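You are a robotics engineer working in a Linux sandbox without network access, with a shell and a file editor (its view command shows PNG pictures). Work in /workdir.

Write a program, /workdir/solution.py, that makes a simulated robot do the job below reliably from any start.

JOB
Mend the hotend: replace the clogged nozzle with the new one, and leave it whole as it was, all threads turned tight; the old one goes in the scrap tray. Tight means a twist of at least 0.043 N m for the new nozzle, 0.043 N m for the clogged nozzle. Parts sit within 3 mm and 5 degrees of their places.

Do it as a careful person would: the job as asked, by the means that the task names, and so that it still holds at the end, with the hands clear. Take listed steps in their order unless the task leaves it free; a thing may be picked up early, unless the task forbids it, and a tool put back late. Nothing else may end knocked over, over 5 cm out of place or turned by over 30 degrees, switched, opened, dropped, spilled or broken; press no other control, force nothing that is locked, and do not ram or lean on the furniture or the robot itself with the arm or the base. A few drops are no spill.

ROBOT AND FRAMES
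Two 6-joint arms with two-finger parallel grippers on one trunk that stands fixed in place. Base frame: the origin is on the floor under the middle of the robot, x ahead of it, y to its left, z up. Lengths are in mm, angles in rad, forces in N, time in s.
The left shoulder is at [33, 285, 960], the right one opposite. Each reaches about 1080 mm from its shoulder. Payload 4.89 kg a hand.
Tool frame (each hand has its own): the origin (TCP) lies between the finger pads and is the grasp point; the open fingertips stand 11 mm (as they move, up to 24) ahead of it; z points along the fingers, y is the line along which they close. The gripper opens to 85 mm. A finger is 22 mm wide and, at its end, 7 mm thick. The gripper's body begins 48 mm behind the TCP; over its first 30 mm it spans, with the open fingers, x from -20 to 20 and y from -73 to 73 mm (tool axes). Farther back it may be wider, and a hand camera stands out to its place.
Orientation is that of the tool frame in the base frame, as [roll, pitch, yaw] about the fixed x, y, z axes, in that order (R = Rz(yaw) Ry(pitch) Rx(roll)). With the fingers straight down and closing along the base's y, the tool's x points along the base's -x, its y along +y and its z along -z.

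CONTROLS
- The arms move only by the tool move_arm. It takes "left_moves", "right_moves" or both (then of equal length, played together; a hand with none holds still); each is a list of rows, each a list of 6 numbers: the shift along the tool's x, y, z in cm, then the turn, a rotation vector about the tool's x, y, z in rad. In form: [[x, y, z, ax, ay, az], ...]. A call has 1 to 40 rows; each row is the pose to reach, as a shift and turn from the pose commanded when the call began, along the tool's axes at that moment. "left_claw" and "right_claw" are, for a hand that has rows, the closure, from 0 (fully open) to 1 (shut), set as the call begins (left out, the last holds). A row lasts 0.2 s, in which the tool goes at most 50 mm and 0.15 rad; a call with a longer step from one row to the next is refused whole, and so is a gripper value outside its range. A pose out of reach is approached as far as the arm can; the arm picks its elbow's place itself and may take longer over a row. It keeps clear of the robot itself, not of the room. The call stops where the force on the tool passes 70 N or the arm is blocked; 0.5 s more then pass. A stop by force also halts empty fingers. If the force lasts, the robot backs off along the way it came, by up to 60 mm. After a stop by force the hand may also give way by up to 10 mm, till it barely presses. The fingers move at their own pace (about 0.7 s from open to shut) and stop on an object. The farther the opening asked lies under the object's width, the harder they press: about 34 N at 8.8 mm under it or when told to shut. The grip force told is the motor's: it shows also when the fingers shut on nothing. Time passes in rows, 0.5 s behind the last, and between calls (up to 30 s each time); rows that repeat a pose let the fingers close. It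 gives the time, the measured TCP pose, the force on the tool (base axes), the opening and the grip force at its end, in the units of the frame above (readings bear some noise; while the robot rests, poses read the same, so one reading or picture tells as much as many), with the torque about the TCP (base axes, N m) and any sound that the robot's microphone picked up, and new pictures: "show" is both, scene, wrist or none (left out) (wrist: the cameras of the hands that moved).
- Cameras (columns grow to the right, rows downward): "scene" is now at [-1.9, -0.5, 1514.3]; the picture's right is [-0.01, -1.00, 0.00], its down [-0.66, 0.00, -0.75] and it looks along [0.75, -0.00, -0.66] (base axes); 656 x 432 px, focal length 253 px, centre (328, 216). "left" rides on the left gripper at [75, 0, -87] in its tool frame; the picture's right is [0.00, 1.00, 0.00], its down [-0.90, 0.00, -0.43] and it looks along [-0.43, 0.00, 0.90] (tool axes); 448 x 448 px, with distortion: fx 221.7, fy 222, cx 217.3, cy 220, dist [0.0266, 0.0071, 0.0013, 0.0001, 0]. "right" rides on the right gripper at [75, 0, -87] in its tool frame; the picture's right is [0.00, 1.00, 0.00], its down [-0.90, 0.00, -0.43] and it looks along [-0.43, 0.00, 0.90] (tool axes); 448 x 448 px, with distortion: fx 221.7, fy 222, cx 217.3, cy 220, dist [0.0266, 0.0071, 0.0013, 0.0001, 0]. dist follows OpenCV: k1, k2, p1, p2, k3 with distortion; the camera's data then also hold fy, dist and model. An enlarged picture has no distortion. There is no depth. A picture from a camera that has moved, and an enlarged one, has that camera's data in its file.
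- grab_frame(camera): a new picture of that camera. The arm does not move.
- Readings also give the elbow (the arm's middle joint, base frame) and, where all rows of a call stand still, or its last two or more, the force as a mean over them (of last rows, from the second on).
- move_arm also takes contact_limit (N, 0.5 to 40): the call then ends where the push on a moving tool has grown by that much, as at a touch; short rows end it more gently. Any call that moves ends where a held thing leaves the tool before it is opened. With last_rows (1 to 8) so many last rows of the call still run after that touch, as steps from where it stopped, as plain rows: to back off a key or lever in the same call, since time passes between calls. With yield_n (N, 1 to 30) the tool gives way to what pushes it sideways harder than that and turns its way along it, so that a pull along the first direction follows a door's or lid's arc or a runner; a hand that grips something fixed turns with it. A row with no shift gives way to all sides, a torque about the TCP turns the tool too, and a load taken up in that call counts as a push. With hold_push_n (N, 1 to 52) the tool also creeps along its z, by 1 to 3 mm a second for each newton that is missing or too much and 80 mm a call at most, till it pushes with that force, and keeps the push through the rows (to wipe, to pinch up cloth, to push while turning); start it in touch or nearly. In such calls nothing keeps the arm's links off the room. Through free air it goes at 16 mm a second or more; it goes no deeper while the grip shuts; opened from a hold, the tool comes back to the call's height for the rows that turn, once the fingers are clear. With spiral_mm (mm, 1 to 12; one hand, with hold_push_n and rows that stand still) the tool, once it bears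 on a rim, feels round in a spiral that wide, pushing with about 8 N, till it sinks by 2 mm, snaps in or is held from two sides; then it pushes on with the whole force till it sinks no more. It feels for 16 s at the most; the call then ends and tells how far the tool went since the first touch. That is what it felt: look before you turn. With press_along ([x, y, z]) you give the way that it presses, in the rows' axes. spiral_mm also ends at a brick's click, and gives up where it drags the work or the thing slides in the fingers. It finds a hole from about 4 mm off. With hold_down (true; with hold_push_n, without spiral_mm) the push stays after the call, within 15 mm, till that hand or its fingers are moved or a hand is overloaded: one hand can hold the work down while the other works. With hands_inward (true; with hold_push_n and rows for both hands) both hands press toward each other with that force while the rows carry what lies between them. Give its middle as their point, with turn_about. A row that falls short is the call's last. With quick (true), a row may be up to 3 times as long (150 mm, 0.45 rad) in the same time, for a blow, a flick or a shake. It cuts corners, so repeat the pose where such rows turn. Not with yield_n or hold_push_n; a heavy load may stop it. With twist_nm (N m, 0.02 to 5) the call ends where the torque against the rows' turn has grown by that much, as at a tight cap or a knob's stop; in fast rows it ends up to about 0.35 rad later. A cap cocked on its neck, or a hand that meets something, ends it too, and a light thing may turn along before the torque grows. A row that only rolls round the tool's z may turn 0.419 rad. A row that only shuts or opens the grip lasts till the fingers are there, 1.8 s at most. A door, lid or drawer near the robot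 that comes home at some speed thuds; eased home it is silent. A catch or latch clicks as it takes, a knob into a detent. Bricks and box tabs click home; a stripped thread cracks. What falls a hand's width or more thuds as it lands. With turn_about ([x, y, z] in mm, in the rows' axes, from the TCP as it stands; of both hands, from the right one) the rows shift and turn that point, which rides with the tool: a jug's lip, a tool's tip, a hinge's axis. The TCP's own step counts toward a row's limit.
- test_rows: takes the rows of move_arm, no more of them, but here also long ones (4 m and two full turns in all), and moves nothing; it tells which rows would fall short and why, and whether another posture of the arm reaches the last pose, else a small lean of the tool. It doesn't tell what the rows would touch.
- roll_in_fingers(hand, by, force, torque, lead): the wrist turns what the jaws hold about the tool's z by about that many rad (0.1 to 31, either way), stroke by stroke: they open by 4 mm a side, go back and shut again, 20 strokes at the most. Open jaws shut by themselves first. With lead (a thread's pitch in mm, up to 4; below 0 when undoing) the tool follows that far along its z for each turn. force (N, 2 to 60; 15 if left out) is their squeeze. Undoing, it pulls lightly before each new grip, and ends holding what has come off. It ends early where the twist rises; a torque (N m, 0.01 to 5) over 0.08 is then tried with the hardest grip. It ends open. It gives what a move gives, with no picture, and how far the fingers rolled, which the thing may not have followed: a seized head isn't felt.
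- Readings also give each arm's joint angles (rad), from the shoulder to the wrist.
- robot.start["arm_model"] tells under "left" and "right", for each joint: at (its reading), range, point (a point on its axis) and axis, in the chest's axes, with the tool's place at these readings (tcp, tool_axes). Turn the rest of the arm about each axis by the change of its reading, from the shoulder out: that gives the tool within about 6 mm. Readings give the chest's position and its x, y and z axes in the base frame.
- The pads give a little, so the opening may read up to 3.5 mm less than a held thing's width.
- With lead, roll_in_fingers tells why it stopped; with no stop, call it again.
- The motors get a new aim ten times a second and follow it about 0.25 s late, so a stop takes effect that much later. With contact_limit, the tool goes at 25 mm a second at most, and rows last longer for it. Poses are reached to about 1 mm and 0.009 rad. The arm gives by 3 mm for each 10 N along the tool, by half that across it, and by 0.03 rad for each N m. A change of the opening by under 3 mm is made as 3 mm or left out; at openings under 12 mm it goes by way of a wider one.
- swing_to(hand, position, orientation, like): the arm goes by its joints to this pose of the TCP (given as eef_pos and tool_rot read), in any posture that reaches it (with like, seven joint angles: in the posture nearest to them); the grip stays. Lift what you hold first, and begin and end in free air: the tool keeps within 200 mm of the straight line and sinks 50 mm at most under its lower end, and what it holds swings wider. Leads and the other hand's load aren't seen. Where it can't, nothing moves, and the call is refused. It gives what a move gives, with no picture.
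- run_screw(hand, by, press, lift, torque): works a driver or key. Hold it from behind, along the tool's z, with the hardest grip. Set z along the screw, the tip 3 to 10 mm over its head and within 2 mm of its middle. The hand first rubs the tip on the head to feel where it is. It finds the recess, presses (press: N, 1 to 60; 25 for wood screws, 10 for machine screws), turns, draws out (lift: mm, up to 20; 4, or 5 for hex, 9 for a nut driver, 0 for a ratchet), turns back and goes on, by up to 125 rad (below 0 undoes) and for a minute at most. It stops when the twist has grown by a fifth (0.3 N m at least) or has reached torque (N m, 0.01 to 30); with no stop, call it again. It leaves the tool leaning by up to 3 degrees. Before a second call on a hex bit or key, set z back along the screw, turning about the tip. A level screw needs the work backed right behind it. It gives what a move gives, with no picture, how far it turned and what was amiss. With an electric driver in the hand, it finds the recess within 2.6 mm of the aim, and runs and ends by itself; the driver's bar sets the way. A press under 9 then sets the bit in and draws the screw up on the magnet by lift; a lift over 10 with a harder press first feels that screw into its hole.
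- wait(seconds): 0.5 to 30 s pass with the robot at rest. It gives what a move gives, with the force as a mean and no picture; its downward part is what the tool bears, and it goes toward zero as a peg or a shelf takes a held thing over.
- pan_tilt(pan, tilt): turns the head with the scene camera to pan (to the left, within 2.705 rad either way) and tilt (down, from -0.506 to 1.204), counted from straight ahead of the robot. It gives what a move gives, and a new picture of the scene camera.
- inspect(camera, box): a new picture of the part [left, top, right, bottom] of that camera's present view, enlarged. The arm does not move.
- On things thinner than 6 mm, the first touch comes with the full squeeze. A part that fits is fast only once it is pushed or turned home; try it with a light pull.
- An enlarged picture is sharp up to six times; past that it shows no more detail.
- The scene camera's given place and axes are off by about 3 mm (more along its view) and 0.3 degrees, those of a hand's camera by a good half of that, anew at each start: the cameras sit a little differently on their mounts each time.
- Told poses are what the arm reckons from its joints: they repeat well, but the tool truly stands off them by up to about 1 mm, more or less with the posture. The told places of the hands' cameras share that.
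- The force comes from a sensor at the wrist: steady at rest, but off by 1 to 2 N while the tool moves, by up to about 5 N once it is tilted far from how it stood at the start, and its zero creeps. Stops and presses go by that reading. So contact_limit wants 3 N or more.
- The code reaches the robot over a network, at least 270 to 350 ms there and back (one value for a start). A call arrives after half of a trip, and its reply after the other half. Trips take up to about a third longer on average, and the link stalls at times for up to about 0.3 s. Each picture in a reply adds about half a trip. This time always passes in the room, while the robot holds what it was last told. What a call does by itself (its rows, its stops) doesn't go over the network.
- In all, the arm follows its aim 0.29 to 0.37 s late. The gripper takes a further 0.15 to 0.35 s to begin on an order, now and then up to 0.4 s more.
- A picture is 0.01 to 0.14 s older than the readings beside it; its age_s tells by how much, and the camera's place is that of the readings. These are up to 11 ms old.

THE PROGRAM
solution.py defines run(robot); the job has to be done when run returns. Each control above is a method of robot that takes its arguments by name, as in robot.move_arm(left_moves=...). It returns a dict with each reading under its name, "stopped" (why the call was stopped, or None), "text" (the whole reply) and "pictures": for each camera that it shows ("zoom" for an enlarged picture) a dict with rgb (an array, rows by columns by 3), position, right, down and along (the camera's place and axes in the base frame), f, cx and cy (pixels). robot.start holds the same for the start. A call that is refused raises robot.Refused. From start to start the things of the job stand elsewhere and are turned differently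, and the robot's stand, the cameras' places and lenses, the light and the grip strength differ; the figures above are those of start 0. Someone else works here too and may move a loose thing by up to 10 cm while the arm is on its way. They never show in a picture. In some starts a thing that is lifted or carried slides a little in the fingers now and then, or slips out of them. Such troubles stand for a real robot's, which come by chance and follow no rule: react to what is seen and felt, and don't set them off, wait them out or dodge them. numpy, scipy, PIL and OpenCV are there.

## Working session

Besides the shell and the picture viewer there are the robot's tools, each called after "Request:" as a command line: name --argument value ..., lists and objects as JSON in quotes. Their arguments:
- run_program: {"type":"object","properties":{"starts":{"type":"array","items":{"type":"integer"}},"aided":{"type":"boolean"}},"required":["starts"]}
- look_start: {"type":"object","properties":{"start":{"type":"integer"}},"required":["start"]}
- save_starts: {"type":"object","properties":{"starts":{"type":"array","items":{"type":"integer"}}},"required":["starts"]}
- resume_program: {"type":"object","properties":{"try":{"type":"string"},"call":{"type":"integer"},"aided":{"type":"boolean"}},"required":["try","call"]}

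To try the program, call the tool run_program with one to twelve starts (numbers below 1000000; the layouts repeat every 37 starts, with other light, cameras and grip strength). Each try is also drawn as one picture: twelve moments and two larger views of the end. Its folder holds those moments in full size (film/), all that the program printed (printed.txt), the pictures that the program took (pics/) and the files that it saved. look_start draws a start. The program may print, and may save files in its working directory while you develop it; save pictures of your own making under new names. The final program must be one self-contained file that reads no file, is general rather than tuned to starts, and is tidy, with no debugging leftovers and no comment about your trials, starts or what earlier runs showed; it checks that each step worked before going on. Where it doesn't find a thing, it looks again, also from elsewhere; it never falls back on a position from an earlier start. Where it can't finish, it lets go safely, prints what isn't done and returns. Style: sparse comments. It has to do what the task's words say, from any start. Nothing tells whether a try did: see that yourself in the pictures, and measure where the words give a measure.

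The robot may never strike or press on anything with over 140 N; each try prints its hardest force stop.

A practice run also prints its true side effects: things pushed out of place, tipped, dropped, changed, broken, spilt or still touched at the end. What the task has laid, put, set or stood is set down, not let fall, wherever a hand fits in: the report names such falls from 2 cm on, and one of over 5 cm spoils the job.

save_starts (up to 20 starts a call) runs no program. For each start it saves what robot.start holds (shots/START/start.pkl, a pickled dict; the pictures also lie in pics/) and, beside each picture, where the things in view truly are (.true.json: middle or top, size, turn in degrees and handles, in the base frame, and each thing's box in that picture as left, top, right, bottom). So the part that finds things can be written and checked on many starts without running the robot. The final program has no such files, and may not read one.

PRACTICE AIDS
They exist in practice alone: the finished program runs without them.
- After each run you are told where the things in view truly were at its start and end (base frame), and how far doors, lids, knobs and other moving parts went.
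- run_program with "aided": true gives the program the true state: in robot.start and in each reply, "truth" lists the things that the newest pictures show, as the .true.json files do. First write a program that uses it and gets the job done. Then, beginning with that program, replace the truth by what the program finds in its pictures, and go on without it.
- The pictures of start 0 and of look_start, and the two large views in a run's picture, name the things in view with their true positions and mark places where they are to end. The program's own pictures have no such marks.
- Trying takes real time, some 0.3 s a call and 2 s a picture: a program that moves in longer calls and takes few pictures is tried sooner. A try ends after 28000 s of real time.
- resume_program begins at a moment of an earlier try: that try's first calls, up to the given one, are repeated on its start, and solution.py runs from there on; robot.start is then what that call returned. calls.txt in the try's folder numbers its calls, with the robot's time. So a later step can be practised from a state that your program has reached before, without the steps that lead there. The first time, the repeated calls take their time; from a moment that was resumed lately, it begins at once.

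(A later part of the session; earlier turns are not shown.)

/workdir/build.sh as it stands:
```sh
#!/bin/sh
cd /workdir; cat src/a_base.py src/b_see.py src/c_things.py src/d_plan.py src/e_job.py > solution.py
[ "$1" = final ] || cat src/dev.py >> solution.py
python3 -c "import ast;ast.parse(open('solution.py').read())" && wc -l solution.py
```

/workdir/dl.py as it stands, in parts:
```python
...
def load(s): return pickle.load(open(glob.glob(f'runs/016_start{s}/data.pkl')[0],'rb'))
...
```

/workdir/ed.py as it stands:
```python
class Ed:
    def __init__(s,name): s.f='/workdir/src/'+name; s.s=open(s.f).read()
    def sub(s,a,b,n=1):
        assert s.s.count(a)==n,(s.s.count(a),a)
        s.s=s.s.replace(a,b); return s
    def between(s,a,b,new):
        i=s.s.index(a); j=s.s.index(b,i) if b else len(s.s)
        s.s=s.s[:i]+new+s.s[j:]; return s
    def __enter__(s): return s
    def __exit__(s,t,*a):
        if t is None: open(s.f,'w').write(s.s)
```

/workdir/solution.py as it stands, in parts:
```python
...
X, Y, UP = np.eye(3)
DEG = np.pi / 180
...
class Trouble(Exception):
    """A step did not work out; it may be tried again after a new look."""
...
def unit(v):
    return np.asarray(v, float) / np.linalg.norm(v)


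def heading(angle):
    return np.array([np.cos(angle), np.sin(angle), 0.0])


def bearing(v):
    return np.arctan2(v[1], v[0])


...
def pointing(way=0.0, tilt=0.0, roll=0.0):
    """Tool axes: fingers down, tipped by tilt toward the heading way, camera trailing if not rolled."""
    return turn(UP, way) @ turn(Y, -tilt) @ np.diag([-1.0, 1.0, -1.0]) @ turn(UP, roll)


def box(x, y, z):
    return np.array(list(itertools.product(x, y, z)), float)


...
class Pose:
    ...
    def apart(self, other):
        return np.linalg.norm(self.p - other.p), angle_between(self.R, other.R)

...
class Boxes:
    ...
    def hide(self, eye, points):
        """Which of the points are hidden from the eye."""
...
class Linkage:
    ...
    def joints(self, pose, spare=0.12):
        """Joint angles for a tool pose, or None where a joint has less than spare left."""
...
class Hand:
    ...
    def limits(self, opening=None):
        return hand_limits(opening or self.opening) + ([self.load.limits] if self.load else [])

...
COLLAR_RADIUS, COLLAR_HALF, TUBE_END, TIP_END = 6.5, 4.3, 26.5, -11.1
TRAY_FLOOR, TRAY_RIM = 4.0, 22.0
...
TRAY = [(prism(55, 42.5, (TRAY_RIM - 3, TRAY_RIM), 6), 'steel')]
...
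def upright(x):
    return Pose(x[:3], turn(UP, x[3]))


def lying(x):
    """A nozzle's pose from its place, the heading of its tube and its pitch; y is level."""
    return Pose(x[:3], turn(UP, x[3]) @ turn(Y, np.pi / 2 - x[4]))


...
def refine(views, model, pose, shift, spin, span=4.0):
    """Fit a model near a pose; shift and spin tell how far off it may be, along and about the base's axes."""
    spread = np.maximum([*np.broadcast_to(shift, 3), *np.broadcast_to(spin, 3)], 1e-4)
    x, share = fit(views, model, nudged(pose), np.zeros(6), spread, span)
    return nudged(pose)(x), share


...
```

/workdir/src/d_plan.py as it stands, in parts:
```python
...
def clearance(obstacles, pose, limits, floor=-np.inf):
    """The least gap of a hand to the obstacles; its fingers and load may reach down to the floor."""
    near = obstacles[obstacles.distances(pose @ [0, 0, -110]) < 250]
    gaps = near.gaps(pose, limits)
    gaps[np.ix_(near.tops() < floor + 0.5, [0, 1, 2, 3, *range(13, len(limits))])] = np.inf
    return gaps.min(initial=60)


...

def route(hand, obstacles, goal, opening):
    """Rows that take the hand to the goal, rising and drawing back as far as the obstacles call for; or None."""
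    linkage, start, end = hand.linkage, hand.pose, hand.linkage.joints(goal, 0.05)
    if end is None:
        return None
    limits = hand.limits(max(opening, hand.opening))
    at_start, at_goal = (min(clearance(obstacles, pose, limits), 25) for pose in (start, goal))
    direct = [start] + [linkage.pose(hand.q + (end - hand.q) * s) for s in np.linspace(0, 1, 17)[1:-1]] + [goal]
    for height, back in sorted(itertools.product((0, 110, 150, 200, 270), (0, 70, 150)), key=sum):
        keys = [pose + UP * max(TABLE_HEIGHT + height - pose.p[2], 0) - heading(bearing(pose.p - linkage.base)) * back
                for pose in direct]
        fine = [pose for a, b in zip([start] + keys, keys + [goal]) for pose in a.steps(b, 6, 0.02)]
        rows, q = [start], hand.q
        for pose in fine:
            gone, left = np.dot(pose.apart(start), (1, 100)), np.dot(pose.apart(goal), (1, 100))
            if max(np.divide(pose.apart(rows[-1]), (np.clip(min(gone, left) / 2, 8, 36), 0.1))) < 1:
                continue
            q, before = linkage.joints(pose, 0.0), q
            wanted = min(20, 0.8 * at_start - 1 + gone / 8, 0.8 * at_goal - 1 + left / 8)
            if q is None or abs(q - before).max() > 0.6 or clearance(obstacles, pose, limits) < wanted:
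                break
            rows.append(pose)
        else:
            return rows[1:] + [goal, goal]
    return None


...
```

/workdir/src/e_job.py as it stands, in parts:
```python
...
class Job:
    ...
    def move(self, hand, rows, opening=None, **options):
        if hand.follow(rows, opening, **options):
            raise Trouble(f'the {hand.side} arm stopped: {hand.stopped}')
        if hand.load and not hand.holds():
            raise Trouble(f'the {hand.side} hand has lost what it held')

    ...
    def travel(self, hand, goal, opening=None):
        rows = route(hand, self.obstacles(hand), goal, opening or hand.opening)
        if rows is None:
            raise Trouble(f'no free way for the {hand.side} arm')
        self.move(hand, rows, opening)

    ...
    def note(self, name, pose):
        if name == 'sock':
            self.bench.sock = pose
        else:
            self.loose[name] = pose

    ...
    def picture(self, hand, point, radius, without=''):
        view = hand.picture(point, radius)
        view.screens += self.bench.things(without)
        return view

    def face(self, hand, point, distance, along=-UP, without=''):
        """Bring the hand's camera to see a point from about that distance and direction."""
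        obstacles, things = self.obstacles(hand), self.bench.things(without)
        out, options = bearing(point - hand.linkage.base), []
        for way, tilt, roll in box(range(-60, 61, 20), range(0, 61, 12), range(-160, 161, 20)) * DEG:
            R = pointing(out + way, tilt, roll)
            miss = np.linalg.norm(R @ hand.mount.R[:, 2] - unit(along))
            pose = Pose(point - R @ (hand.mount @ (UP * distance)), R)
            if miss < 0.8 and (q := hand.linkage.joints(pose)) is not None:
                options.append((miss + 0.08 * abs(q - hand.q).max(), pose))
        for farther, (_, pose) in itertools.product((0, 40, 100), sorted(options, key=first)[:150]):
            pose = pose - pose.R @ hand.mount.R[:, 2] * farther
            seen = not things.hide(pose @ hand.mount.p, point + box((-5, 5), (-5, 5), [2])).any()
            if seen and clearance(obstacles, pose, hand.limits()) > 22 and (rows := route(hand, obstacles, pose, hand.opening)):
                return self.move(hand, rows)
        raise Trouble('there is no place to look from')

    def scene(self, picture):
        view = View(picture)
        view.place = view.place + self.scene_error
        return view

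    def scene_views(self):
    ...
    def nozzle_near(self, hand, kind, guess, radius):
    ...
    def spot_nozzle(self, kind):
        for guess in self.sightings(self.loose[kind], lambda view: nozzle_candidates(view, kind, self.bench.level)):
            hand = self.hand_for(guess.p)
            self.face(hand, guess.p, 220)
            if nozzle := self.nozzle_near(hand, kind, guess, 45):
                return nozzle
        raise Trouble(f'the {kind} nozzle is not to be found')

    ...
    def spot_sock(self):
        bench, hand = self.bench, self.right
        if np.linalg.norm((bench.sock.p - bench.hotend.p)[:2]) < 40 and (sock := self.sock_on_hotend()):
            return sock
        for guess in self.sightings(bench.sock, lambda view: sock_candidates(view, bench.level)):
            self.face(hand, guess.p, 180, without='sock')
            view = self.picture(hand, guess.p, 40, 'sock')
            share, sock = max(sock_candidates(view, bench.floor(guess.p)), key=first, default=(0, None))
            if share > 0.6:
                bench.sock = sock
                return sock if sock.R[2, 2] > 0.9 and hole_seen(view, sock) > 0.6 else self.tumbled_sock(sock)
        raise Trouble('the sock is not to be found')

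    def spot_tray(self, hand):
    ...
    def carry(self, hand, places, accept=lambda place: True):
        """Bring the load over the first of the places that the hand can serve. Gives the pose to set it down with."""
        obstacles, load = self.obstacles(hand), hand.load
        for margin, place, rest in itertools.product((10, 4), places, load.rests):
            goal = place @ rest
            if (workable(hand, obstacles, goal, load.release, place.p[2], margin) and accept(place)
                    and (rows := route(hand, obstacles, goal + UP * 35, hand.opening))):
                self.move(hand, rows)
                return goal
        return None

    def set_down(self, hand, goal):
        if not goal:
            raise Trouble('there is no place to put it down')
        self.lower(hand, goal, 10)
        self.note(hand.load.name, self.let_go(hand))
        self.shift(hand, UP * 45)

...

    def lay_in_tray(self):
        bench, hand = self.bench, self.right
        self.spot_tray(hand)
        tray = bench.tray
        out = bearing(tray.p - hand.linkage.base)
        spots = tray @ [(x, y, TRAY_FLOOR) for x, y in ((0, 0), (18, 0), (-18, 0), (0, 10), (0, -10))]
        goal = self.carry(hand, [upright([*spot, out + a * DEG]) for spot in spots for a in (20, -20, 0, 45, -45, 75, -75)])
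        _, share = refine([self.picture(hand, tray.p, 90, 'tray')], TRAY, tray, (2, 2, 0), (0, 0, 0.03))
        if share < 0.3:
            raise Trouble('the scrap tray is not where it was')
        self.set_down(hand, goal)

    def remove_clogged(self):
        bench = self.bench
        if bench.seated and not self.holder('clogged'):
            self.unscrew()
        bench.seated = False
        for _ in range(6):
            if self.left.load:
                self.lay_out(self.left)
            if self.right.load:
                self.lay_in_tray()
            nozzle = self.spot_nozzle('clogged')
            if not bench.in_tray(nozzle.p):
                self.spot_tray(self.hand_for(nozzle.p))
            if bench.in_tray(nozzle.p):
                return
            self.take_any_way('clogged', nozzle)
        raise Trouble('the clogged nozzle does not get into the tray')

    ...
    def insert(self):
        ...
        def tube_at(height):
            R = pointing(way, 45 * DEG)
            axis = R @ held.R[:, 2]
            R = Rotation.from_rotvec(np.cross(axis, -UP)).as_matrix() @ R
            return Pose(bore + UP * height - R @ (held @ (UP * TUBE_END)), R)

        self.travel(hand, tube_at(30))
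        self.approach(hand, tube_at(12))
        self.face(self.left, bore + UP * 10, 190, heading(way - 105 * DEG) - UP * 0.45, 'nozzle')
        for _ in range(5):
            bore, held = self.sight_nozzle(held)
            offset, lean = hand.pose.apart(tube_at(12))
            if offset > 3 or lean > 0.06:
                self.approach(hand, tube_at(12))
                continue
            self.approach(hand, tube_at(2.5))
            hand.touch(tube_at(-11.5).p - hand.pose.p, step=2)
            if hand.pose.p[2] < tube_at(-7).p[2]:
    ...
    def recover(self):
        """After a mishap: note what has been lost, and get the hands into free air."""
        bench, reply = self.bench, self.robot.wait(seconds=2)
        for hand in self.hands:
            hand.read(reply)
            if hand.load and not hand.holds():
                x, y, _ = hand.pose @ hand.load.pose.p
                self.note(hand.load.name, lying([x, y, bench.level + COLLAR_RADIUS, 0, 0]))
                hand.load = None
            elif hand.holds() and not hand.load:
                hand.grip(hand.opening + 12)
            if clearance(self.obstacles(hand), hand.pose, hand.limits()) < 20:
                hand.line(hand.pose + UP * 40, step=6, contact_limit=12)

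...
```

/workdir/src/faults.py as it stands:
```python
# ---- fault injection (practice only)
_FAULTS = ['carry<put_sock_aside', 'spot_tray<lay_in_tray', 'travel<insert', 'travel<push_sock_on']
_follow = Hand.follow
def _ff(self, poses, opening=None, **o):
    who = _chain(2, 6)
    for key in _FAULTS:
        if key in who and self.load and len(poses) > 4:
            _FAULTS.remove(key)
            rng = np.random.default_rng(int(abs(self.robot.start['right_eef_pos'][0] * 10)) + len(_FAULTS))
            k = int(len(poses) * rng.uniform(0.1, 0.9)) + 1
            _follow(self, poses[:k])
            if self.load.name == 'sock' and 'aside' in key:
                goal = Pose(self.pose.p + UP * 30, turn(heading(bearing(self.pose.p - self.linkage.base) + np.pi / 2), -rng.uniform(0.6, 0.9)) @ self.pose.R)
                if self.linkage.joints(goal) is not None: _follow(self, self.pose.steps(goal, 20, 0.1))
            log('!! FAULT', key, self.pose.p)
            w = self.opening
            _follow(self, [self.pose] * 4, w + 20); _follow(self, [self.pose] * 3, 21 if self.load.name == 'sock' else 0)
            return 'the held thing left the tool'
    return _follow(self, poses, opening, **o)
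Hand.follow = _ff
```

```bash
cd /workdir; python3 - <<'E'
from ed import Ed
with Ed('e_job.py') as e:
    e.between("    def face(self","    def scene(self",
'''    def face(self, hand, point, distance, along=-UP, without=''):
        """Bring the hand's camera to see a point from about that distance and direction. Tells whether it could."""
        obstacles, things = self.obstacles(hand), self.bench.things(without)
        opening = None if hand.load or hand.opening > 55 else 60
        out, options = bearing(point - hand.linkage.base), []
        for way, tilt, roll in box(range(-60, 61, 20), range(0, 61, 12), range(-160, 161, 20)) * DEG:
            R = pointing(out + way, tilt, roll)
            miss = np.linalg.norm(R @ hand.mount.R[:, 2] - unit(along))
            for farther in (0, 40, 100):
                pose = Pose(point - R @ (hand.mount @ (UP * (distance + farther))), R)
                if miss < 0.9 and (q := hand.linkage.joints(pose)) is not None:
                    options.append((miss + 0.08 * abs(q - hand.q).max() + farther / 120, pose))
        free = (pose for _, pose in sorted(options, key=first)
                if not things.hide(pose @ hand.mount.p, point + box((-5, 5), (-5, 5), [2])).any()
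                and clearance(obstacles, pose, hand.limits(opening)) > 22)
        for pose in itertools.islice(free, 20):
            if rows := route(hand, obstacles, pose, opening):
                self.move(hand, rows, opening)
                return True
        return False

''')
    e.sub("goal, opening or hand.opening)\n        if rows is None","goal, opening)\n        if rows is None")
    e.sub("route(hand, obstacles, goal + UP * 35, hand.opening)","route(hand, obstacles, goal + UP * 35)")
    e.sub('''            self.face(hand, guess.p, 220)
            if nozzle := self.nozzle_near(hand, kind, guess, 45):''','''            if self.face(hand, guess.p, 220) and (nozzle := self.nozzle_near(hand, kind, guess, 45)):''')
    e.sub('''            self.face(hand, guess.p, 180, without='sock')
''','''            if not self.face(hand, guess.p, 180, without='sock'):
                continue
''')
    e.sub('''        self.face(self.left, bore + UP * 10, 190, heading(way - 105 * DEG) - UP * 0.45, 'nozzle')
''','''        if not self.face(self.left, bore + UP * 10, 190, heading(way - 105 * DEG) - UP * 0.45, 'nozzle'):
            raise Trouble('there is no place to watch the bore from')
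''')
    e.between("    def lay_in_tray","    def remove_clogged",
'''    def lay_in_tray(self):
        bench, hand = self.bench, self.right
        for _ in range(3):
            if tray := bench.tray:
                out = bearing(tray.p - hand.linkage.base)
                spots = tray @ [(x, y, TRAY_FLOOR) for x, y in ((0, 0), (18, 0), (-18, 0), (0, 10), (0, -10))]
                goal = self.carry(hand, [upright([*spot, out + a * DEG])
                                         for spot in spots for a in (20, -20, 0, 45, -45, 75, -75)])
                seen, share = refine([self.picture(hand, tray.p, 90, 'tray')], TRAY, tray, (3, 3, 0), (0, 0, 0.04))
                if share > 0.55 and seen.apart(tray)[0] < 5:
                    return self.set_down(hand, goal)
            self.spot_tray(hand)
        raise Trouble('the scrap tray is not made out')

''')
    e.sub('''                x, y, _ = hand.pose @ hand.load.pose.p
                self.note(hand.load.name, lying([x, y, bench.level + COLLAR_RADIUS, 0, 0]))
                hand.load = None''','''                name, (x, y, _) = hand.load.name, hand.pose @ hand.load.pose.p
                self.note(name, lying([x, y, bench.level + COLLAR_RADIUS, 0, 0]))
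                hand.load = None
                if name != 'sock' and np.hypot(*(bench.hotend.p[:2] - (x, y))) < 8:
                    bench.seated = True''')
with Ed('d_plan.py') as e:
    e.sub("def route(hand, obstacles, goal, opening):","def route(hand, obstacles, goal, opening=None):")
    e.sub("hand.limits(max(opening, hand.opening))","hand.limits(max(opening or 0, hand.opening))")
E
sed -i "s/'spot_tray<lay_in_tray'/'carry<lay_in_tray'/" src/faults.py
./build.sh; grep -n "opening or self.opening" solution.py
```

```text
1511 solution.py
309:        return hand_limits(opening or self.opening) + ([self.load.limits] if self.load else [])
```

Request:
run_program --starts '[24,25,26,28,30,31,32,33,34,35]'

```text
start 24: the program ran to its end; ended at 568 s after 128 calls; force stops 0; side effects: none; picture: runs/024_start24/film.png
truly, at the start (base frame, mm): new nozzle middle [882.0, 32.0, 746.0], turned -8.0 degrees; silicone sock middle [773.0, -102.0, 811.0], turned -90.0 degrees; scrap top [904.0, -210.0, 744.0], turned -73.0 degrees; bearing pack middle [733.0, -352.0, 748.0], turned -6.0 degrees; brown mailer left front ear middle [654.0, -524.0, 741.0], turned to -0.0 degrees (shut 90.0, open 0.0); brown mailer left inner wall middle [734.0, -450.0, 741.0], turned to 0.0 degrees (shut 90.0, open 0.0)
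truly, at the end (base frame, mm): new nozzle middle [773.0, -102.0, 807.0], turned 179.0 degrees; silicone sock middle [773.0, -102.0, 811.0], turned -91.0 degrees; scrap top [904.0, -210.0, 744.0], turned -73.0 degrees; brown mailer left front ear middle [654.0, -524.0, 741.0], turned to -0.0 degrees (shut 90.0, open 0.0); brown mailer front wall middle [653.0, -632.0, 741.0], turned to 0.0 degrees (shut 90.0, open 0.0); brown mailer right front ear middle [654.0, -740.0, 741.0], turned to -0.0 degrees (shut 90.0, open 0.0); brown mailer left outer wall middle [734.0, -514.0, 741.0], turned to -0.0 degrees (shut 90.0, open 0.0); brown mailer middle [734.0, -632.0, 741.0], turned -90.0 degrees; brown mailer left wall top middle [734.0, -482.0, 741.0], turned to 0.0 degrees (shut 90.0, open 0.0); brown mailer left inner wall middle [734.0, -450.0, 741.0], turned to 0.0 degrees (shut 90.0, open 0.0); brown mailer right outer wall middle [734.0, -750.0, 741.0], turned to -0.0 degrees (shut 90.0, open 0.0); bearing pack middle [733.0, -352.0, 748.0], turned -6.0 degrees; brown mailer left back ear middle [814.0, -524.0, 741.0], turned to 0.0 degrees (shut 90.0, open 0.0); brown mailer back wall middle [816.0, -632.0, 741.0], turned to -0.0 degrees (shut 90.0, open 0.0); brown mailer right inner wall middle [734.0, -814.0, 741.0], turned to 0.0 degrees (shut 90.0, open 0.0)
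truly, parts that move: brown mailer left front ear turns from 90 (shut) to 0 (open) degrees: -0 at the start, -0 to -0 on the way, -0 at the end; brown mailer left inner wall turns from 90 (shut) to 0 (open) degrees: 0 at the start, 0 to 0 on the way, 0 at the end; brown mailer front wall turns from 90 (shut) to 0 (open) degrees: 0 at the start, 0 to 0 on the way, 0 at the end; brown mailer right front ear turns from 90 (shut) to 0 (open) degrees: -0 at the start, -0 to -0 on the way, -0 at the end; brown mailer left outer wall turns from 90 (shut) to 0 (open) degrees: -0 at the start, -0 to -0 on the way, -0 at the end; brown mailer left wall top turns from 90 (shut) to 0 (open) degrees: 0 at the start, 0 to 0 on the way, 0 at the end; brown mailer right outer wall turns from 90 (shut) to 0 (open) degrees: -0 at the start, -0 to -0 on the way, -0 at the end; brown mailer right wall top turns from 90 (shut) to 0 (open) degrees: 0 at the start, 0 to 0 on the way, 0 at the end
The hotend is mended.

start 25: the program ran to its end; ended at 553 s after 126 calls; force stops 0; side effects: none; picture: runs/024_start25/film.png
truly, at the start (base frame, mm): new nozzle middle [839.0, 113.0, 746.0], turned -76.0 degrees; silicone sock middle [773.0, -102.0, 811.0], turned -90.0 degrees; scrap top [900.0, -245.0, 744.0], turned -79.0 degrees; bearing pack middle [733.0, -352.0, 748.0], turned -6.0 degrees; brown mailer left inner wall middle [734.0, -450.0, 741.0], turned to 0.0 degrees (shut 90.0, open 0.0); brown mailer left wall top middle [734.0, -482.0, 741.0], turned to 0.0 degrees (shut 90.0, open 0.0); brown mailer left front ear middle [654.0, -524.0, 741.0], turned to -0.0 degrees (shut 90.0, open 0.0); brown mailer left outer wall middle [734.0, -514.0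, 741.0], turned to -0.0 degrees (shut 90.0, open 0.0); scrap tray middle [900.0, -245.0, 751.0], turned -79.0 degrees; brown mailer left back ear middle [814.0, -524.0, 741.0], turned to 0.0 degrees (shut 90.0, open 0.0)
truly, at the end (base frame, mm): new nozzle middle [773.0, -102.0, 807.0], turned 89.0 degrees; silicone sock middle [773.0, -102.0, 811.0], turned -90.0 degrees; scrap top [900.0, -245.0, 744.0], turned -79.0 degrees; brown mailer left front ear middle [654.0, -524.0, 741.0], turned to -0.0 degrees (shut 90.0, open 0.0); brown mailer front wall middle [653.0, -632.0, 741.0], turned to 0.0 degrees (shut 90.0, open 0.0); brown mailer right front ear middle [654.0, -740.0, 741.0], turned to -0.0 degrees (shut 90.0, open 0.0); brown mailer left outer wall middle [734.0, -514.0, 741.0], turned to -0.0 degrees (shut 90.0, open 0.0); brown mailer middle [734.0, -632.0, 741.0], turned -90.0 degrees; brown mailer left wall top middle [734.0, -482.0, 741.0], turned to 0.0 degrees (shut 90.0, open 0.0); brown mailer left inner wall middle [734.0, -450.0, 741.0], turned to 0.0 degrees (shut 90.0, open 0.0); brown mailer right outer wall middle [734.0, -750.0, 741.0], turned to -0.0 degrees (shut 90.0, open 0.0); bearing pack middle [733.0, -352.0, 748.0], turned -6.0 degrees; brown mailer left back ear middle [814.0, -524.0, 741.0], turned to 0.0 degrees (shut 90.0, open 0.0); brown mailer back wall middle [816.0, -632.0, 741.0], turned to -0.0 degrees (shut 90.0, open 0.0); brown mailer right inner wall middle [734.0, -814.0, 741.0], turned to 0.0 degrees (shut 90.0, open 0.0)
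truly, parts that move: brown mailer left inner wall turns from 90 (shut) to 0 (open) degrees: 0 at the start, 0 to 0 on the way, 0 at the end; brown mailer left wall top turns from 90 (shut) to 0 (open) degrees: 0 at the start, 0 to 0 on the way, 0 at the end; brown mailer left front ear turns from 90 (shut) to 0 (open) degrees: -0 at the start, -0 to -0 on the way, -0 at the end; brown mailer left outer wall turns from 90 (shut) to 0 (open) degrees: -0 at the start, -0 to -0 on the way, -0 at the end; brown mailer left back ear turns from 90 (shut) to 0 (open) degrees: 0 at the start, 0 to 0 on the way, 0 at the end; brown mailer front wall turns from 90 (shut) to 0 (open) degrees: 0 at the start, 0 to 0 on the way, 0 at the end; brown mailer right front ear turns from 90 (shut) to 0 (open) degrees: -0 at the start, -0 to -0 on the way, -0 at the end; brown mailer right outer wall turns from 90 (shut) to 0 (open) degrees: -0 at the start, -0 to -0 on the way, -0 at the end
The hotend is mended.

start 26: the program ran to its end; ended at 580 s after 129 calls; force stops 0; side effects: none; picture: runs/024_start26/film.png
truly, at the start (base frame, mm): new nozzle middle [732.0, -134.0, 746.0], turned -166.0 degrees; silicone sock middle [823.0, -52.0, 811.0], turned -90.0 degrees; scrap top [893.0, 78.0, 744.0], turned -174.0 degrees; brown mailer left front ear middle [704.0, -474.0, 741.0], turned to -0.0 degrees (shut 90.0, open 0.0); bearing pack middle [783.0, -302.0, 748.0], turned -6.0 degrees; brown mailer left inner wall middle [784.0, -400.0, 741.0], turned to 0.0 degrees (shut 90.0, open 0.0); brown mailer left wall top middle [784.0, -432.0, 741.0], turned to 0.0 degrees (shut 90.0, open 0.0); brown mailer left outer wall middle [784.0, -464.0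, 741.0], turned to -0.0 degrees (shut 90.0, open 0.0); brown mailer front wall middle [703.0, -582.0, 741.0], turned to 0.0 degrees (shut 90.0, open 0.0); brown mailer left back ear middle [864.0, -474.0, 741.0], turned to 0.0 degrees (shut 90.0, open 0.0); brown mailer middle [784.0, -582.0, 741.0], turned -90.0 degrees; brown mailer back wall middle [866.0, -582.0, 741.0], turned to -0.0 degrees (shut 90.0, open 0.0); brown mailer left lid wing middle [946.0, -484.0, 741.0], turned to 0.0 degrees (shut 90.0, open 0.0)
truly, at the end (base frame, mm): new nozzle middle [823.0, -52.0, 807.0], turned -20.0 degrees; silicone sock middle [823.0, -52.0, 811.0], turned -90.0 degrees; scrap top [893.0, 78.0, 744.0], turned -174.0 degrees; brown mailer front wall middle [703.0, -582.0, 741.0], turned to 0.0 degrees (shut 90.0, open 0.0); brown mailer left front ear middle [704.0, -474.0, 741.0], turned to -0.0 degrees (shut 90.0, open 0.0); brown mailer right front ear middle [704.0, -690.0, 741.0], turned to -0.0 degrees (shut 90.0, open 0.0); brown mailer middle [784.0, -582.0, 741.0], turned -90.0 degrees; brown mailer left outer wall middle [784.0, -464.0, 741.0], turned to -0.0 degrees (shut 90.0, open 0.0); brown mailer right outer wall middle [784.0, -700.0, 741.0], turned to -0.0 degrees (shut 90.0, open 0.0); brown mailer left wall top middle [784.0, -432.0, 741.0], turned to 0.0 degrees (shut 90.0, open 0.0); brown mailer right wall top middle [784.0, -732.0, 741.0], turned to 0.0 degrees (shut 90.0, open 0.0); brown mailer left inner wall middle [784.0, -400.0, 741.0], turned to 0.0 degrees (shut 90.0, open 0.0)
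truly, parts that move: brown mailer left front ear turns from 90 (shut) to 0 (open) degrees: -0 at the start, -0 to -0 on the way, -0 at the end; brown mailer left inner wall turns from 90 (shut) to 0 (open) degrees: 0 at the start, 0 to 0 on the way, 0 at the end; brown mailer left wall top turns from 90 (shut) to 0 (open) degrees: 0 at the start, 0 to 0 on the way, 0 at the end; brown mailer left outer wall turns from 90 (shut) to 0 (open) degrees: -0 at the start, -0 to -0 on the way, -0 at the end; brown mailer front wall turns from 90 (shut) to 0 (open) degrees: 0 at the start, 0 to 0 on the way, 0 at the end; brown mailer left back ear turns from 90 (shut) to 0 (open) degrees: 0 at the start, 0 to 0 on the way, 0 at the end; brown mailer back wall turns from 90 (shut) to 0 (open) degrees: -0 at the start, -0 to -0 on the way, -0 at the end; brown mailer left lid wing turns from 90 (shut) to 0 (open) degrees: 0 at the start, 0 to 0 on the way, 0 at the end
The hotend is mended.

start 28: the program ran to its end; ended at 504 s after 103 calls; force stops 0; side effects: none; picture: runs/024_start28/film.png
truly, at the start (base frame, mm): new nozzle middle [696.0, -81.0, 746.0], turned -14.0 degrees; silicone sock middle [823.0, -52.0, 811.0], turned -90.0 degrees; scrap top [930.0, -82.0, 744.0], turned -80.0 degrees; bearing pack middle [783.0, -302.0, 748.0], turned -6.0 degrees; brown mailer left front ear middle [704.0, -474.0, 741.0], turned to -0.0 degrees (shut 90.0, open 0.0); brown mailer left inner wall middle [784.0, -400.0, 741.0], turned to 0.0 degrees (shut 90.0, open 0.0); brown mailer left wall top middle [784.0, -432.0, 741.0], turned to 0.0 degrees (shut 90.0, open 0.0)
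truly, at the end (base frame, mm): new nozzle middle [823.0, -52.0, 807.0], turned -145.0 degrees; silicone sock middle [823.0, -52.0, 811.0], turned -90.0 degrees; clogged nozzle middle [918.0, -91.0, 750.0], turned 130.0 degrees; scrap top [930.0, -82.0, 744.0], turned -80.0 degrees; brown mailer front wall middle [703.0, -582.0, 741.0], turned to 0.0 degrees (shut 90.0, open 0.0); brown mailer left front ear middle [704.0, -474.0, 741.0], turned to -0.0 degrees (shut 90.0, open 0.0); brown mailer right front ear middle [704.0, -690.0, 741.0], turned to -0.0 degrees (shut 90.0, open 0.0); brown mailer middle [784.0, -582.0, 741.0], turned -90.0 degrees; brown mailer left outer wall middle [784.0, -464.0, 741.0], turned to -0.0 degrees (shut 90.0, open 0.0); brown mailer right outer wall middle [784.0, -700.0, 741.0], turned to -0.0 degrees (shut 90.0, open 0.0); brown mailer left wall top middle [784.0, -432.0, 741.0], turned to 0.0 degrees (shut 90.0, open 0.0); brown mailer right wall top middle [784.0, -732.0, 741.0], turned to 0.0 degrees (shut 90.0, open 0.0); brown mailer left inner wall middle [784.0, -400.0, 741.0], turned to 0.0 degrees (shut 90.0, open 0.0)
truly, parts that move: brown mailer left front ear turns from 90 (shut) to 0 (open) degrees: -0 at the start, -0 to -0 on the way, -0 at the end; brown mailer left inner wall turns from 90 (shut) to 0 (open) degrees: 0 at the start, 0 to 0 on the way, 0 at the end; brown mailer left wall top turns from 90 (shut) to 0 (open) degrees: 0 at the start, 0 to 0 on the way, 0 at the end; brown mailer front wall turns from 90 (shut) to 0 (open) degrees: 0 at the start, 0 to 0 on the way, 0 at the end; brown mailer right front ear turns from 90 (shut) to 0 (open) degrees: -0 at the start, -0 to -0 on the way, -0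 at the end; brown mailer left outer wall turns from 90 (shut) to 0 (open) degrees: -0 at the start, -0 to -0 on the way, -0 at the end; brown mailer right outer wall turns from 90 (shut) to 0 (open) degrees: -0 at the start, -0 to -0 on the way, -0 at the end; brown mailer right wall top turns from 90 (shut) to 0 (open) degrees: 0 at the start, 0 to 0 on the way, 0 at the end
The hotend is mended.

start 30: the program ran to its end; ended at 541 s after 117 calls; force stops 0; side effects: none; picture: runs/024_start30/film.png
truly, at the start (base frame, mm): new nozzle middle [693.0, -70.0, 746.0], turned 99.0 degrees; silicone sock middle [773.0, -152.0, 811.0], turned -90.0 degrees; scrap top [906.0, -106.0, 744.0], turned -36.0 degrees; bearing pack middle [733.0, -402.0, 748.0], turned -6.0 degrees; brown mailer left inner wall middle [734.0, -500.0, 741.0], turned to 0.0 degrees (shut 90.0, open 0.0); brown mailer left wall top middle [734.0, -532.0, 741.0], turned to 0.0 degrees (shut 90.0, open 0.0); brown mailer left outer wall middle [734.0, -564.0, 741.0], turned to -0.0 degrees (shut 90.0, open 0.0); brown mailer left front ear middle [654.0, -574.0, 741.0], turned to -0.0 degrees (shut 90.0, open 0.0); brown mailer left back ear middle [814.0, -574.0, 741.0], turned to 0.0 degrees (shut 90.0, open 0.0); brown mailer left lid wing middle [896.0, -584.0, 741.0], turned to 0.0 degrees (shut 90.0, open 0.0); brown mailer middle [734.0, -682.0, 741.0], turned -90.0 degrees; brown mailer front wall middle [653.0, -682.0, 741.0], turned to 0.0 degrees (shut 90.0, open 0.0); brown mailer back wall middle [816.0, -682.0, 741.0], turned to -0.0 degrees (shut 90.0, open 0.0)
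truly, at the end (base frame, mm): new nozzle middle [773.0, -152.0, 807.0], turned -92.0 degrees; silicone sock middle [773.0, -152.0, 811.0], turned -90.0 degrees; scrap top [906.0, -105.0, 744.0], turned -36.0 degrees; brown mailer left front ear middle [654.0, -574.0, 741.0], turned to -0.0 degrees (shut 90.0, open 0.0); brown mailer front wall middle [653.0, -682.0, 741.0], turned to 0.0 degrees (shut 90.0, open 0.0); brown mailer left outer wall middle [734.0, -564.0, 741.0], turned to -0.0 degrees (shut 90.0, open 0.0); brown mailer left wall top middle [734.0, -532.0, 741.0], turned to 0.0 degrees (shut 90.0, open 0.0); brown mailer left inner wall middle [734.0, -500.0, 741.0], turned to 0.0 degrees (shut 90.0, open 0.0); brown mailer middle [734.0, -682.0, 741.0], turned -90.0 degrees; brown mailer right front ear middle [654.0, -790.0, 741.0], turned to -0.0 degrees (shut 90.0, open 0.0); bearing pack middle [733.0, -402.0, 748.0], turned -6.0 degrees; brown mailer left back ear middle [814.0, -574.0, 741.0], turned to 0.0 degrees (shut 90.0, open 0.0); brown mailer right outer wall middle [734.0, -800.0, 741.0], turned to -0.0 degrees (shut 90.0, open 0.0)
truly, parts that move: brown mailer left inner wall turns from 90 (shut) to 0 (open) degrees: 0 at the start, 0 to 0 on the way, 0 at the end; brown mailer left wall top turns from 90 (shut) to 0 (open) degrees: 0 at the start, 0 to 0 on the way, 0 at the end; brown mailer left outer wall turns from 90 (shut) to 0 (open) degrees: -0 at the start, -0 to -0 on the way, -0 at the end; brown mailer left front ear turns from 90 (shut) to 0 (open) degrees: -0 at the start, -0 to -0 on the way, -0 at the end; brown mailer left back ear turns from 90 (shut) to 0 (open) degrees: 0 at the start, 0 to 0 on the way,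 0 at the end; brown mailer left lid wing turns from 90 (shut) to 0 (open) degrees: 0 at the start, 0 to 0 on the way, 0 at the end; brown mailer front wall turns from 90 (shut) to 0 (open) degrees: 0 at the start, 0 to 0 on the way, 0 at the end; brown mailer back wall turns from 90 (shut) to 0 (open) degrees: -0 at the start, -0 to -0 on the way, -0 at the end
The hotend is mended.

start 31: the program ran to its end; ended at 491 s after 102 calls; force stops 0; side effects: none; picture: runs/024_start31/film.png
truly, at the start (base frame, mm): new nozzle middle [936.0, 72.0, 746.0], turned 64.0 degrees; silicone sock middle [823.0, -52.0, 811.0], turned -90.0 degrees; scrap top [914.0, -163.0, 744.0], turned -57.0 degrees; bearing pack middle [783.0, -302.0, 748.0], turned -6.0 degrees; brown mailer left inner wall middle [784.0, -400.0, 741.0], turned to 0.0 degrees (shut 90.0, open 0.0); brown mailer left front ear middle [704.0, -474.0, 741.0], turned to -0.0 degrees (shut 90.0, open 0.0); brown mailer left wall top middle [784.0, -432.0, 741.0], turned to 0.0 degrees (shut 90.0, open 0.0); brown mailer left outer wall middle [784.0, -464.0, 741.0], turned to -0.0 degrees (shut 90.0, open 0.0); brown mailer left back ear middle [864.0, -474.0, 741.0], turned to 0.0 degrees (shut 90.0, open 0.0); brown mailer front wall middle [703.0, -582.0, 741.0], turned to 0.0 degrees (shut 90.0, open 0.0); brown mailer middle [784.0, -582.0, 741.0], turned -90.0 degrees; brown mailer back wall middle [866.0, -582.0, 741.0], turned to -0.0 degrees (shut 90.0, open 0.0); brown mailer left lid wing middle [946.0, -484.0, 741.0], turned to 0.0 degrees (shut 90.0, open 0.0); scrap tray middle [914.0, -163.0, 751.0], turned -57.0 degrees
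truly, at the end (base frame, mm): new nozzle middle [823.0, -52.0, 807.0], turned -141.0 degrees; silicone sock middle [823.0, -52.0, 811.0], turned -90.0 degrees; scrap top [914.0, -163.0, 744.0], turned -57.0 degrees; brown mailer front wall middle [703.0, -582.0, 741.0], turned to 0.0 degrees (shut 90.0, open 0.0); brown mailer left front ear middle [704.0, -474.0, 741.0], turned to -0.0 degrees (shut 90.0, open 0.0); brown mailer right front ear middle [704.0, -690.0, 741.0], turned to -0.0 degrees (shut 90.0, open 0.0); brown mailer middle [784.0, -582.0, 741.0], turned -90.0 degrees; brown mailer left outer wall middle [784.0, -464.0, 741.0], turned to -0.0 degrees (shut 90.0, open 0.0); brown mailer right outer wall middle [784.0, -700.0, 741.0], turned to -0.0 degrees (shut 90.0, open 0.0); brown mailer left wall top middle [784.0, -432.0, 741.0], turned to 0.0 degrees (shut 90.0, open 0.0); brown mailer right wall top middle [784.0, -732.0, 741.0], turned to 0.0 degrees (shut 90.0, open 0.0); brown mailer left inner wall middle [784.0, -400.0, 741.0], turned to 0.0 degrees (shut 90.0, open 0.0)
truly, parts that move: brown mailer left inner wall turns from 90 (shut) to 0 (open) degrees: 0 at the start, 0 to 0 on the way, 0 at the end; brown mailer left front ear turns from 90 (shut) to 0 (open) degrees: -0 at the start, -0 to -0 on the way, -0 at the end; brown mailer left wall top turns from 90 (shut) to 0 (open) degrees: 0 at the start, 0 to 0 on the way, 0 at the end; brown mailer left outer wall turns from 90 (shut) to 0 (open) degrees: -0 at the start, -0 to -0 on the way, -0 at the end; brown mailer left back ear turns from 90 (shut) to 0 (open) degrees: 0 at the start, 0 to 0 on the way, 0 at the end; brown mailer front wall turns from 90 (shut) to 0 (open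) degrees: 0 at the start, 0 to 0 on the way, 0 at the end; brown mailer back wall turns from 90 (shut) to 0 (open) degrees: -0 at the start, -0 to -0 on the way, -0 at the end; brown mailer left lid wing turns from 90 (shut) to 0 (open) degrees: 0 at the start, 0 to 0 on the way, 0 at the end
The hotend is mended.

start 32: the program ran to its end; ended at 576 s after 131 calls; force stops 0; side effects: none; picture: runs/024_start32/film.png
truly, at the start (base frame, mm): new nozzle middle [830.0, -175.0, 746.0], turned -154.0 degrees; silicone sock middle [773.0, -102.0, 811.0], turned -90.0 degrees; scrap top [933.0, -35.0, 744.0], turned 72.0 degrees; bearing pack middle [733.0, -352.0, 748.0], turned -6.0 degrees
truly, at the end (base frame, mm): new nozzle middle [773.0, -102.0, 807.0], turned 160.0 degrees; silicone sock middle [773.0, -102.0, 811.0], turned -90.0 degrees; scrap top [933.0, -35.0, 744.0], turned 72.0 degrees; brown mailer left front ear middle [654.0, -524.0, 741.0], turned to -0.0 degrees (shut 90.0, open 0.0); brown mailer front wall middle [653.0, -632.0, 741.0], turned to 0.0 degrees (shut 90.0, open 0.0); brown mailer right front ear middle [654.0, -740.0, 741.0], turned to -0.0 degrees (shut 90.0, open 0.0); brown mailer left outer wall middle [734.0, -514.0, 741.0], turned to -0.0 degrees (shut 90.0, open 0.0); brown mailer middle [734.0, -632.0, 741.0], turned -90.0 degrees; brown mailer left wall top middle [734.0, -482.0, 741.0], turned to 0.0 degrees (shut 90.0, open 0.0); brown mailer left inner wall middle [734.0, -450.0, 741.0], turned to 0.0 degrees (shut 90.0, open 0.0); brown mailer right outer wall middle [734.0, -750.0, 741.0], turned to -0.0 degrees (shut 90.0, open 0.0); bearing pack middle [733.0, -352.0,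 748.0], turned -6.0 degrees; brown mailer right wall top middle [734.0, -782.0, 741.0], turned to 0.0 degrees (shut 90.0, open 0.0); brown mailer left back ear middle [814.0, -524.0, 741.0], turned to 0.0 degrees (shut 90.0, open 0.0); brown mailer back wall middle [816.0, -632.0, 741.0], turned to -0.0 degrees (shut 90.0, open 0.0); brown mailer right inner wall middle [734.0, -814.0, 741.0], turned to 0.0 degrees (shut 90.0, open 0.0)
truly, parts that move: brown mailer left front ear turns from 90 (shut) to 0 (open) degrees: -0 at the start, -0 to -0 on the way, -0 at the end; brown mailer front wall turns from 90 (shut) to 0 (open) degrees: 0 at the start, 0 to 0 on the way, 0 at the end; brown mailer right front ear turns from 90 (shut) to 0 (open) degrees: -0 at the start, -0 to -0 on the way, -0 at the end; brown mailer left outer wall turns from 90 (shut) to 0 (open) degrees: -0 at the start, -0 to -0 on the way, -0 at the end; brown mailer left wall top turns from 90 (shut) to 0 (open) degrees: 0 at the start, 0 to 0 on the way, 0 at the end; brown mailer left inner wall turns from 90 (shut) to 0 (open) degrees: 0 at the start, 0 to 0 on the way, 0 at the end; brown mailer right outer wall turns from 90 (shut) to 0 (open) degrees: -0 at the start, -0 to -0 on the way, -0 at the end; brown mailer right wall top turns from 90 (shut) to 0 (open) degrees: 0 at the start, 0 to 0 on the way, 0 at the end
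put_sock_on: the sock was not taken
The hotend is mended.

start 33: the program ran to its end; ended at 505 s after 102 calls; force stops 0; side effects: none; picture: runs/024_start33/film.png
truly, at the start (base frame, mm): new nozzle middle [679.0, -34.0, 746.0], turned -12.0 degrees; silicone sock middle [823.0, -52.0, 811.0], turned -90.0 degrees; scrap top [918.0, -185.0, 744.0], turned -71.0 degrees; bearing pack middle [783.0, -302.0, 748.0], turned -6.0 degrees; brown mailer left inner wall middle [784.0, -400.0, 741.0], turned to 0.0 degrees (shut 90.0, open 0.0); brown mailer left front ear middle [704.0, -474.0, 741.0], turned to -0.0 degrees (shut 90.0, open 0.0); brown mailer left wall top middle [784.0, -432.0, 741.0], turned to 0.0 degrees (shut 90.0, open 0.0); brown mailer left outer wall middle [784.0, -464.0, 741.0], turned to -0.0 degrees (shut 90.0, open 0.0)
truly, at the end (base frame, mm): new nozzle middle [823.0, -52.0, 807.0], turned -139.0 degrees; silicone sock middle [823.0, -52.0, 811.0], turned -90.0 degrees; scrap top [918.0, -185.0, 744.0], turned -71.0 degrees; brown mailer front wall middle [703.0, -582.0, 741.0], turned to 0.0 degrees (shut 90.0, open 0.0); brown mailer left front ear middle [704.0, -474.0, 741.0], turned to -0.0 degrees (shut 90.0, open 0.0); brown mailer right front ear middle [704.0, -690.0, 741.0], turned to -0.0 degrees (shut 90.0, open 0.0); brown mailer middle [784.0, -582.0, 741.0], turned -90.0 degrees; brown mailer left outer wall middle [784.0, -464.0, 741.0], turned to -0.0 degrees (shut 90.0, open 0.0); brown mailer right outer wall middle [784.0, -700.0, 741.0], turned to -0.0 degrees (shut 90.0, open 0.0); brown mailer left wall top middle [784.0, -432.0, 741.0], turned to 0.0 degrees (shut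 90.0, open 0.0); brown mailer right wall top middle [784.0, -732.0, 741.0], turned to 0.0 degrees (shut 90.0, open 0.0); brown mailer left inner wall middle [784.0, -400.0, 741.0], turned to 0.0 degrees (shut 90.0, open 0.0)
truly, parts that move: brown mailer left inner wall turns from 90 (shut) to 0 (open) degrees: 0 at the start, 0 to 0 on the way, 0 at the end; brown mailer left front ear turns from 90 (shut) to 0 (open) degrees: -0 at the start, -0 to -0 on the way, -0 at the end; brown mailer left wall top turns from 90 (shut) to 0 (open) degrees: 0 at the start, 0 to 0 on the way, 0 at the end; brown mailer left outer wall turns from 90 (shut) to 0 (open) degrees: -0 at the start, -0 to -0 on the way, -0 at the end; brown mailer front wall turns from 90 (shut) to 0 (open) degrees: 0 at the start, 0 to 0 on the way, 0 at the end; brown mailer right front ear turns from 90 (shut) to 0 (open) degrees: -0 at the start, -0 to -0 on the way, -0 at the end; brown mailer right outer wall turns from 90 (shut) to 0 (open) degrees: -0 at the start, -0 to -0 on the way, -0 at the end; brown mailer right wall top turns from 90 (shut) to 0 (open) degrees: 0 at the start, 0 to 0 on the way, 0 at the end
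The hotend is mended.

start 34: the program ran to its end; ended at 543 s after 119 calls; force stops 0; side effects: none; picture: runs/024_start34/film.png
truly, at the start (base frame, mm): new nozzle middle [692.0, -131.0, 746.0], turned 20.0 degrees; silicone sock middle [773.0, -102.0, 811.0], turned -90.0 degrees; scrap top [897.0, -105.0, 744.0], turned -93.0 degrees; bearing pack middle [733.0, -352.0, 748.0], turned -6.0 degrees; brown mailer left inner wall middle [734.0, -450.0, 741.0], turned to 0.0 degrees (shut 90.0, open 0.0); brown mailer left wall top middle [734.0, -482.0, 741.0], turned to 0.0 degrees (shut 90.0, open 0.0); brown mailer left front ear middle [654.0, -524.0, 741.0], turned to -0.0 degrees (shut 90.0, open 0.0); brown mailer left outer wall middle [734.0, -514.0, 741.0], turned to -0.0 degrees (shut 90.0, open 0.0); brown mailer left back ear middle [814.0, -524.0, 741.0], turned to 0.0 degrees (shut 90.0, open 0.0); brown mailer front wall middle [653.0, -632.0, 741.0], turned to 0.0 degrees (shut 90.0, open 0.0); brown mailer middle [734.0, -632.0, 741.0], turned -90.0 degrees; brown mailer left lid wing middle [896.0, -534.0, 741.0], turned to 0.0 degrees (shut 90.0, open 0.0); brown mailer back wall middle [816.0, -632.0, 741.0], turned to -0.0 degrees (shut 90.0, open 0.0)
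truly, at the end (base frame, mm): new nozzle middle [773.0, -102.0, 807.0], turned -180.0 degrees; silicone sock middle [773.0, -102.0, 811.0], turned -90.0 degrees; scrap top [897.0, -105.0, 744.0], turned -93.0 degrees; brown mailer left front ear middle [654.0, -524.0, 741.0], turned to -0.0 degrees (shut 90.0, open 0.0); brown mailer front wall middle [653.0, -632.0, 741.0], turned to 0.0 degrees (shut 90.0, open 0.0); brown mailer right front ear middle [654.0, -740.0, 741.0], turned to -0.0 degrees (shut 90.0, open 0.0); brown mailer left outer wall middle [734.0, -514.0, 741.0], turned to -0.0 degrees (shut 90.0, open 0.0); brown mailer middle [734.0, -632.0, 741.0], turned -90.0 degrees; brown mailer left wall top middle [734.0, -482.0, 741.0], turned to 0.0 degrees (shut 90.0, open 0.0); brown mailer left inner wall middle [734.0, -450.0, 741.0], turned to 0.0 degrees (shut 90.0, open 0.0); brown mailer right outer wall middle [734.0, -750.0, 741.0], turned to -0.0 degrees (shut 90.0, open 0.0); bearing pack middle [733.0, -352.0, 748.0], turned -6.0 degrees; brown mailer right wall top middle [734.0, -782.0, 741.0], turned to 0.0 degrees (shut 90.0, open 0.0); brown mailer left back ear middle [814.0, -524.0, 741.0], turned to 0.0 degrees (shut 90.0, open 0.0); brown mailer back wall middle [816.0, -632.0, 741.0], turned to -0.0 degrees (shut 90.0, open 0.0); brown mailer right inner wall middle [734.0, -814.0, 741.0], turned to 0.0 degrees (shut 90.0, open 0.0)
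truly, parts that move: brown mailer left inner wall turns from 90 (shut) to 0 (open) degrees: 0 at the start, 0 to 0 on the way, 0 at the end; brown mailer left wall top turns from 90 (shut) to 0 (open) degrees: 0 at the start, 0 to 0 on the way, 0 at the end; brown mailer left front ear turns from 90 (shut) to 0 (open) degrees: -0 at the start, -0 to -0 on the way, -0 at the end; brown mailer left outer wall turns from 90 (shut) to 0 (open) degrees: -0 at the start, -0 to -0 on the way, -0 at the end; brown mailer left back ear turns from 90 (shut) to 0 (open) degrees: 0 at the start, 0 to 0 on the way, 0 at the end; brown mailer front wall turns from 90 (shut) to 0 (open) degrees: 0 at the start, 0 to 0 on the way, 0 at the end; brown mailer left lid wing turns from 90 (shut) to 0 (open) degrees: 0 at the start, 0 to 0 on the way, 0 at the end; brown mailer back wall turns from 90 (shut) to 0 (open) degrees: -0 at the start, -0 to -0 on the way, -0 at the end
The hotend is mended.

start 35: the program ran to its end; ended at 552 s after 115 calls; force stops 0; side effects: none; picture: runs/024_start35/film.png
truly, at the start (base frame, mm): new nozzle middle [641.0, -73.0, 746.0], turned -147.0 degrees; silicone sock middle [773.0, -152.0, 811.0], turned -90.0 degrees; scrap top [895.0, -38.0, 744.0], turned 127.0 degrees; bearing pack middle [733.0, -402.0, 748.0], turned -6.0 degrees; brown mailer left inner wall middle [734.0, -500.0, 741.0], turned to 0.0 degrees (shut 90.0, open 0.0); brown mailer left wall top middle [734.0, -532.0, 741.0], turned to 0.0 degrees (shut 90.0, open 0.0); brown mailer left front ear middle [654.0, -574.0, 741.0], turned to -0.0 degrees (shut 90.0, open 0.0); brown mailer left outer wall middle [734.0, -564.0, 741.0],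 turned to -0.0 degrees (shut 90.0, open 0.0); brown mailer left back ear middle [814.0, -574.0, 741.0], turned to 0.0 degrees (shut 90.0, open 0.0)
truly, at the end (base frame, mm): new nozzle middle [773.0, -152.0, 807.0], turned -136.0 degrees; silicone sock middle [773.0, -152.0, 811.0], turned -90.0 degrees; scrap top [895.0, -38.0, 744.0], turned 127.0 degrees; brown mailer left front ear middle [654.0, -574.0, 741.0], turned to -0.0 degrees (shut 90.0, open 0.0); brown mailer front wall middle [653.0, -682.0, 741.0], turned to 0.0 degrees (shut 90.0, open 0.0); brown mailer left outer wall middle [734.0, -564.0, 741.0], turned to -0.0 degrees (shut 90.0, open 0.0); brown mailer left wall top middle [734.0, -532.0, 741.0], turned to 0.0 degrees (shut 90.0, open 0.0); brown mailer left inner wall middle [734.0, -500.0, 741.0], turned to 0.0 degrees (shut 90.0, open 0.0); brown mailer middle [734.0, -682.0, 741.0], turned -90.0 degrees; brown mailer right front ear middle [654.0, -790.0, 741.0], turned to -0.0 degrees (shut 90.0, open 0.0); bearing pack middle [733.0, -402.0, 748.0], turned -6.0 degrees; brown mailer left back ear middle [814.0, -574.0, 741.0], turned to 0.0 degrees (shut 90.0, open 0.0); brown mailer right outer wall middle [734.0, -800.0, 741.0], turned to -0.0 degrees (shut 90.0, open 0.0)
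truly, parts that move: brown mailer left inner wall turns from 90 (shut) to 0 (open) degrees: 0 at the start, 0 to 0 on the way, 0 at the end; brown mailer left wall top turns from 90 (shut) to 0 (open) degrees: 0 at the start, 0 to 0 on the way, 0 at the end; brown mailer left front ear turns from 90 (shut) to 0 (open) degrees: -0 at the start, -0 to -0 on the way, -0 at the end; brown mailer left outer wall turns from 90 (shut) to 0 (open) degrees: -0 at the start, -0 to -0 on the way, -0 at the end; brown mailer left back ear turns from 90 (shut) to 0 (open) degrees: 0 at the start, 0 to 0 on the way, 0 at the end; brown mailer front wall turns from 90 (shut) to 0 (open) degrees: 0 at the start, 0 to 0 on the way, 0 at the end; brown mailer right outer wall turns from 90 (shut) to 0 (open) degrees: -0 at the start, -0 to -0 on the way, -0 at the end; brown mailer right front ear turns from 90 (shut) to 0 (open) degrees: -0 at the start, -0 to -0 on the way, -0 at the end
take_sock_off: the right arm stopped: stopped in row 13 (right hand): the held thing left the tool; the commanded pose is now the measured one
The hotend is mended.
```

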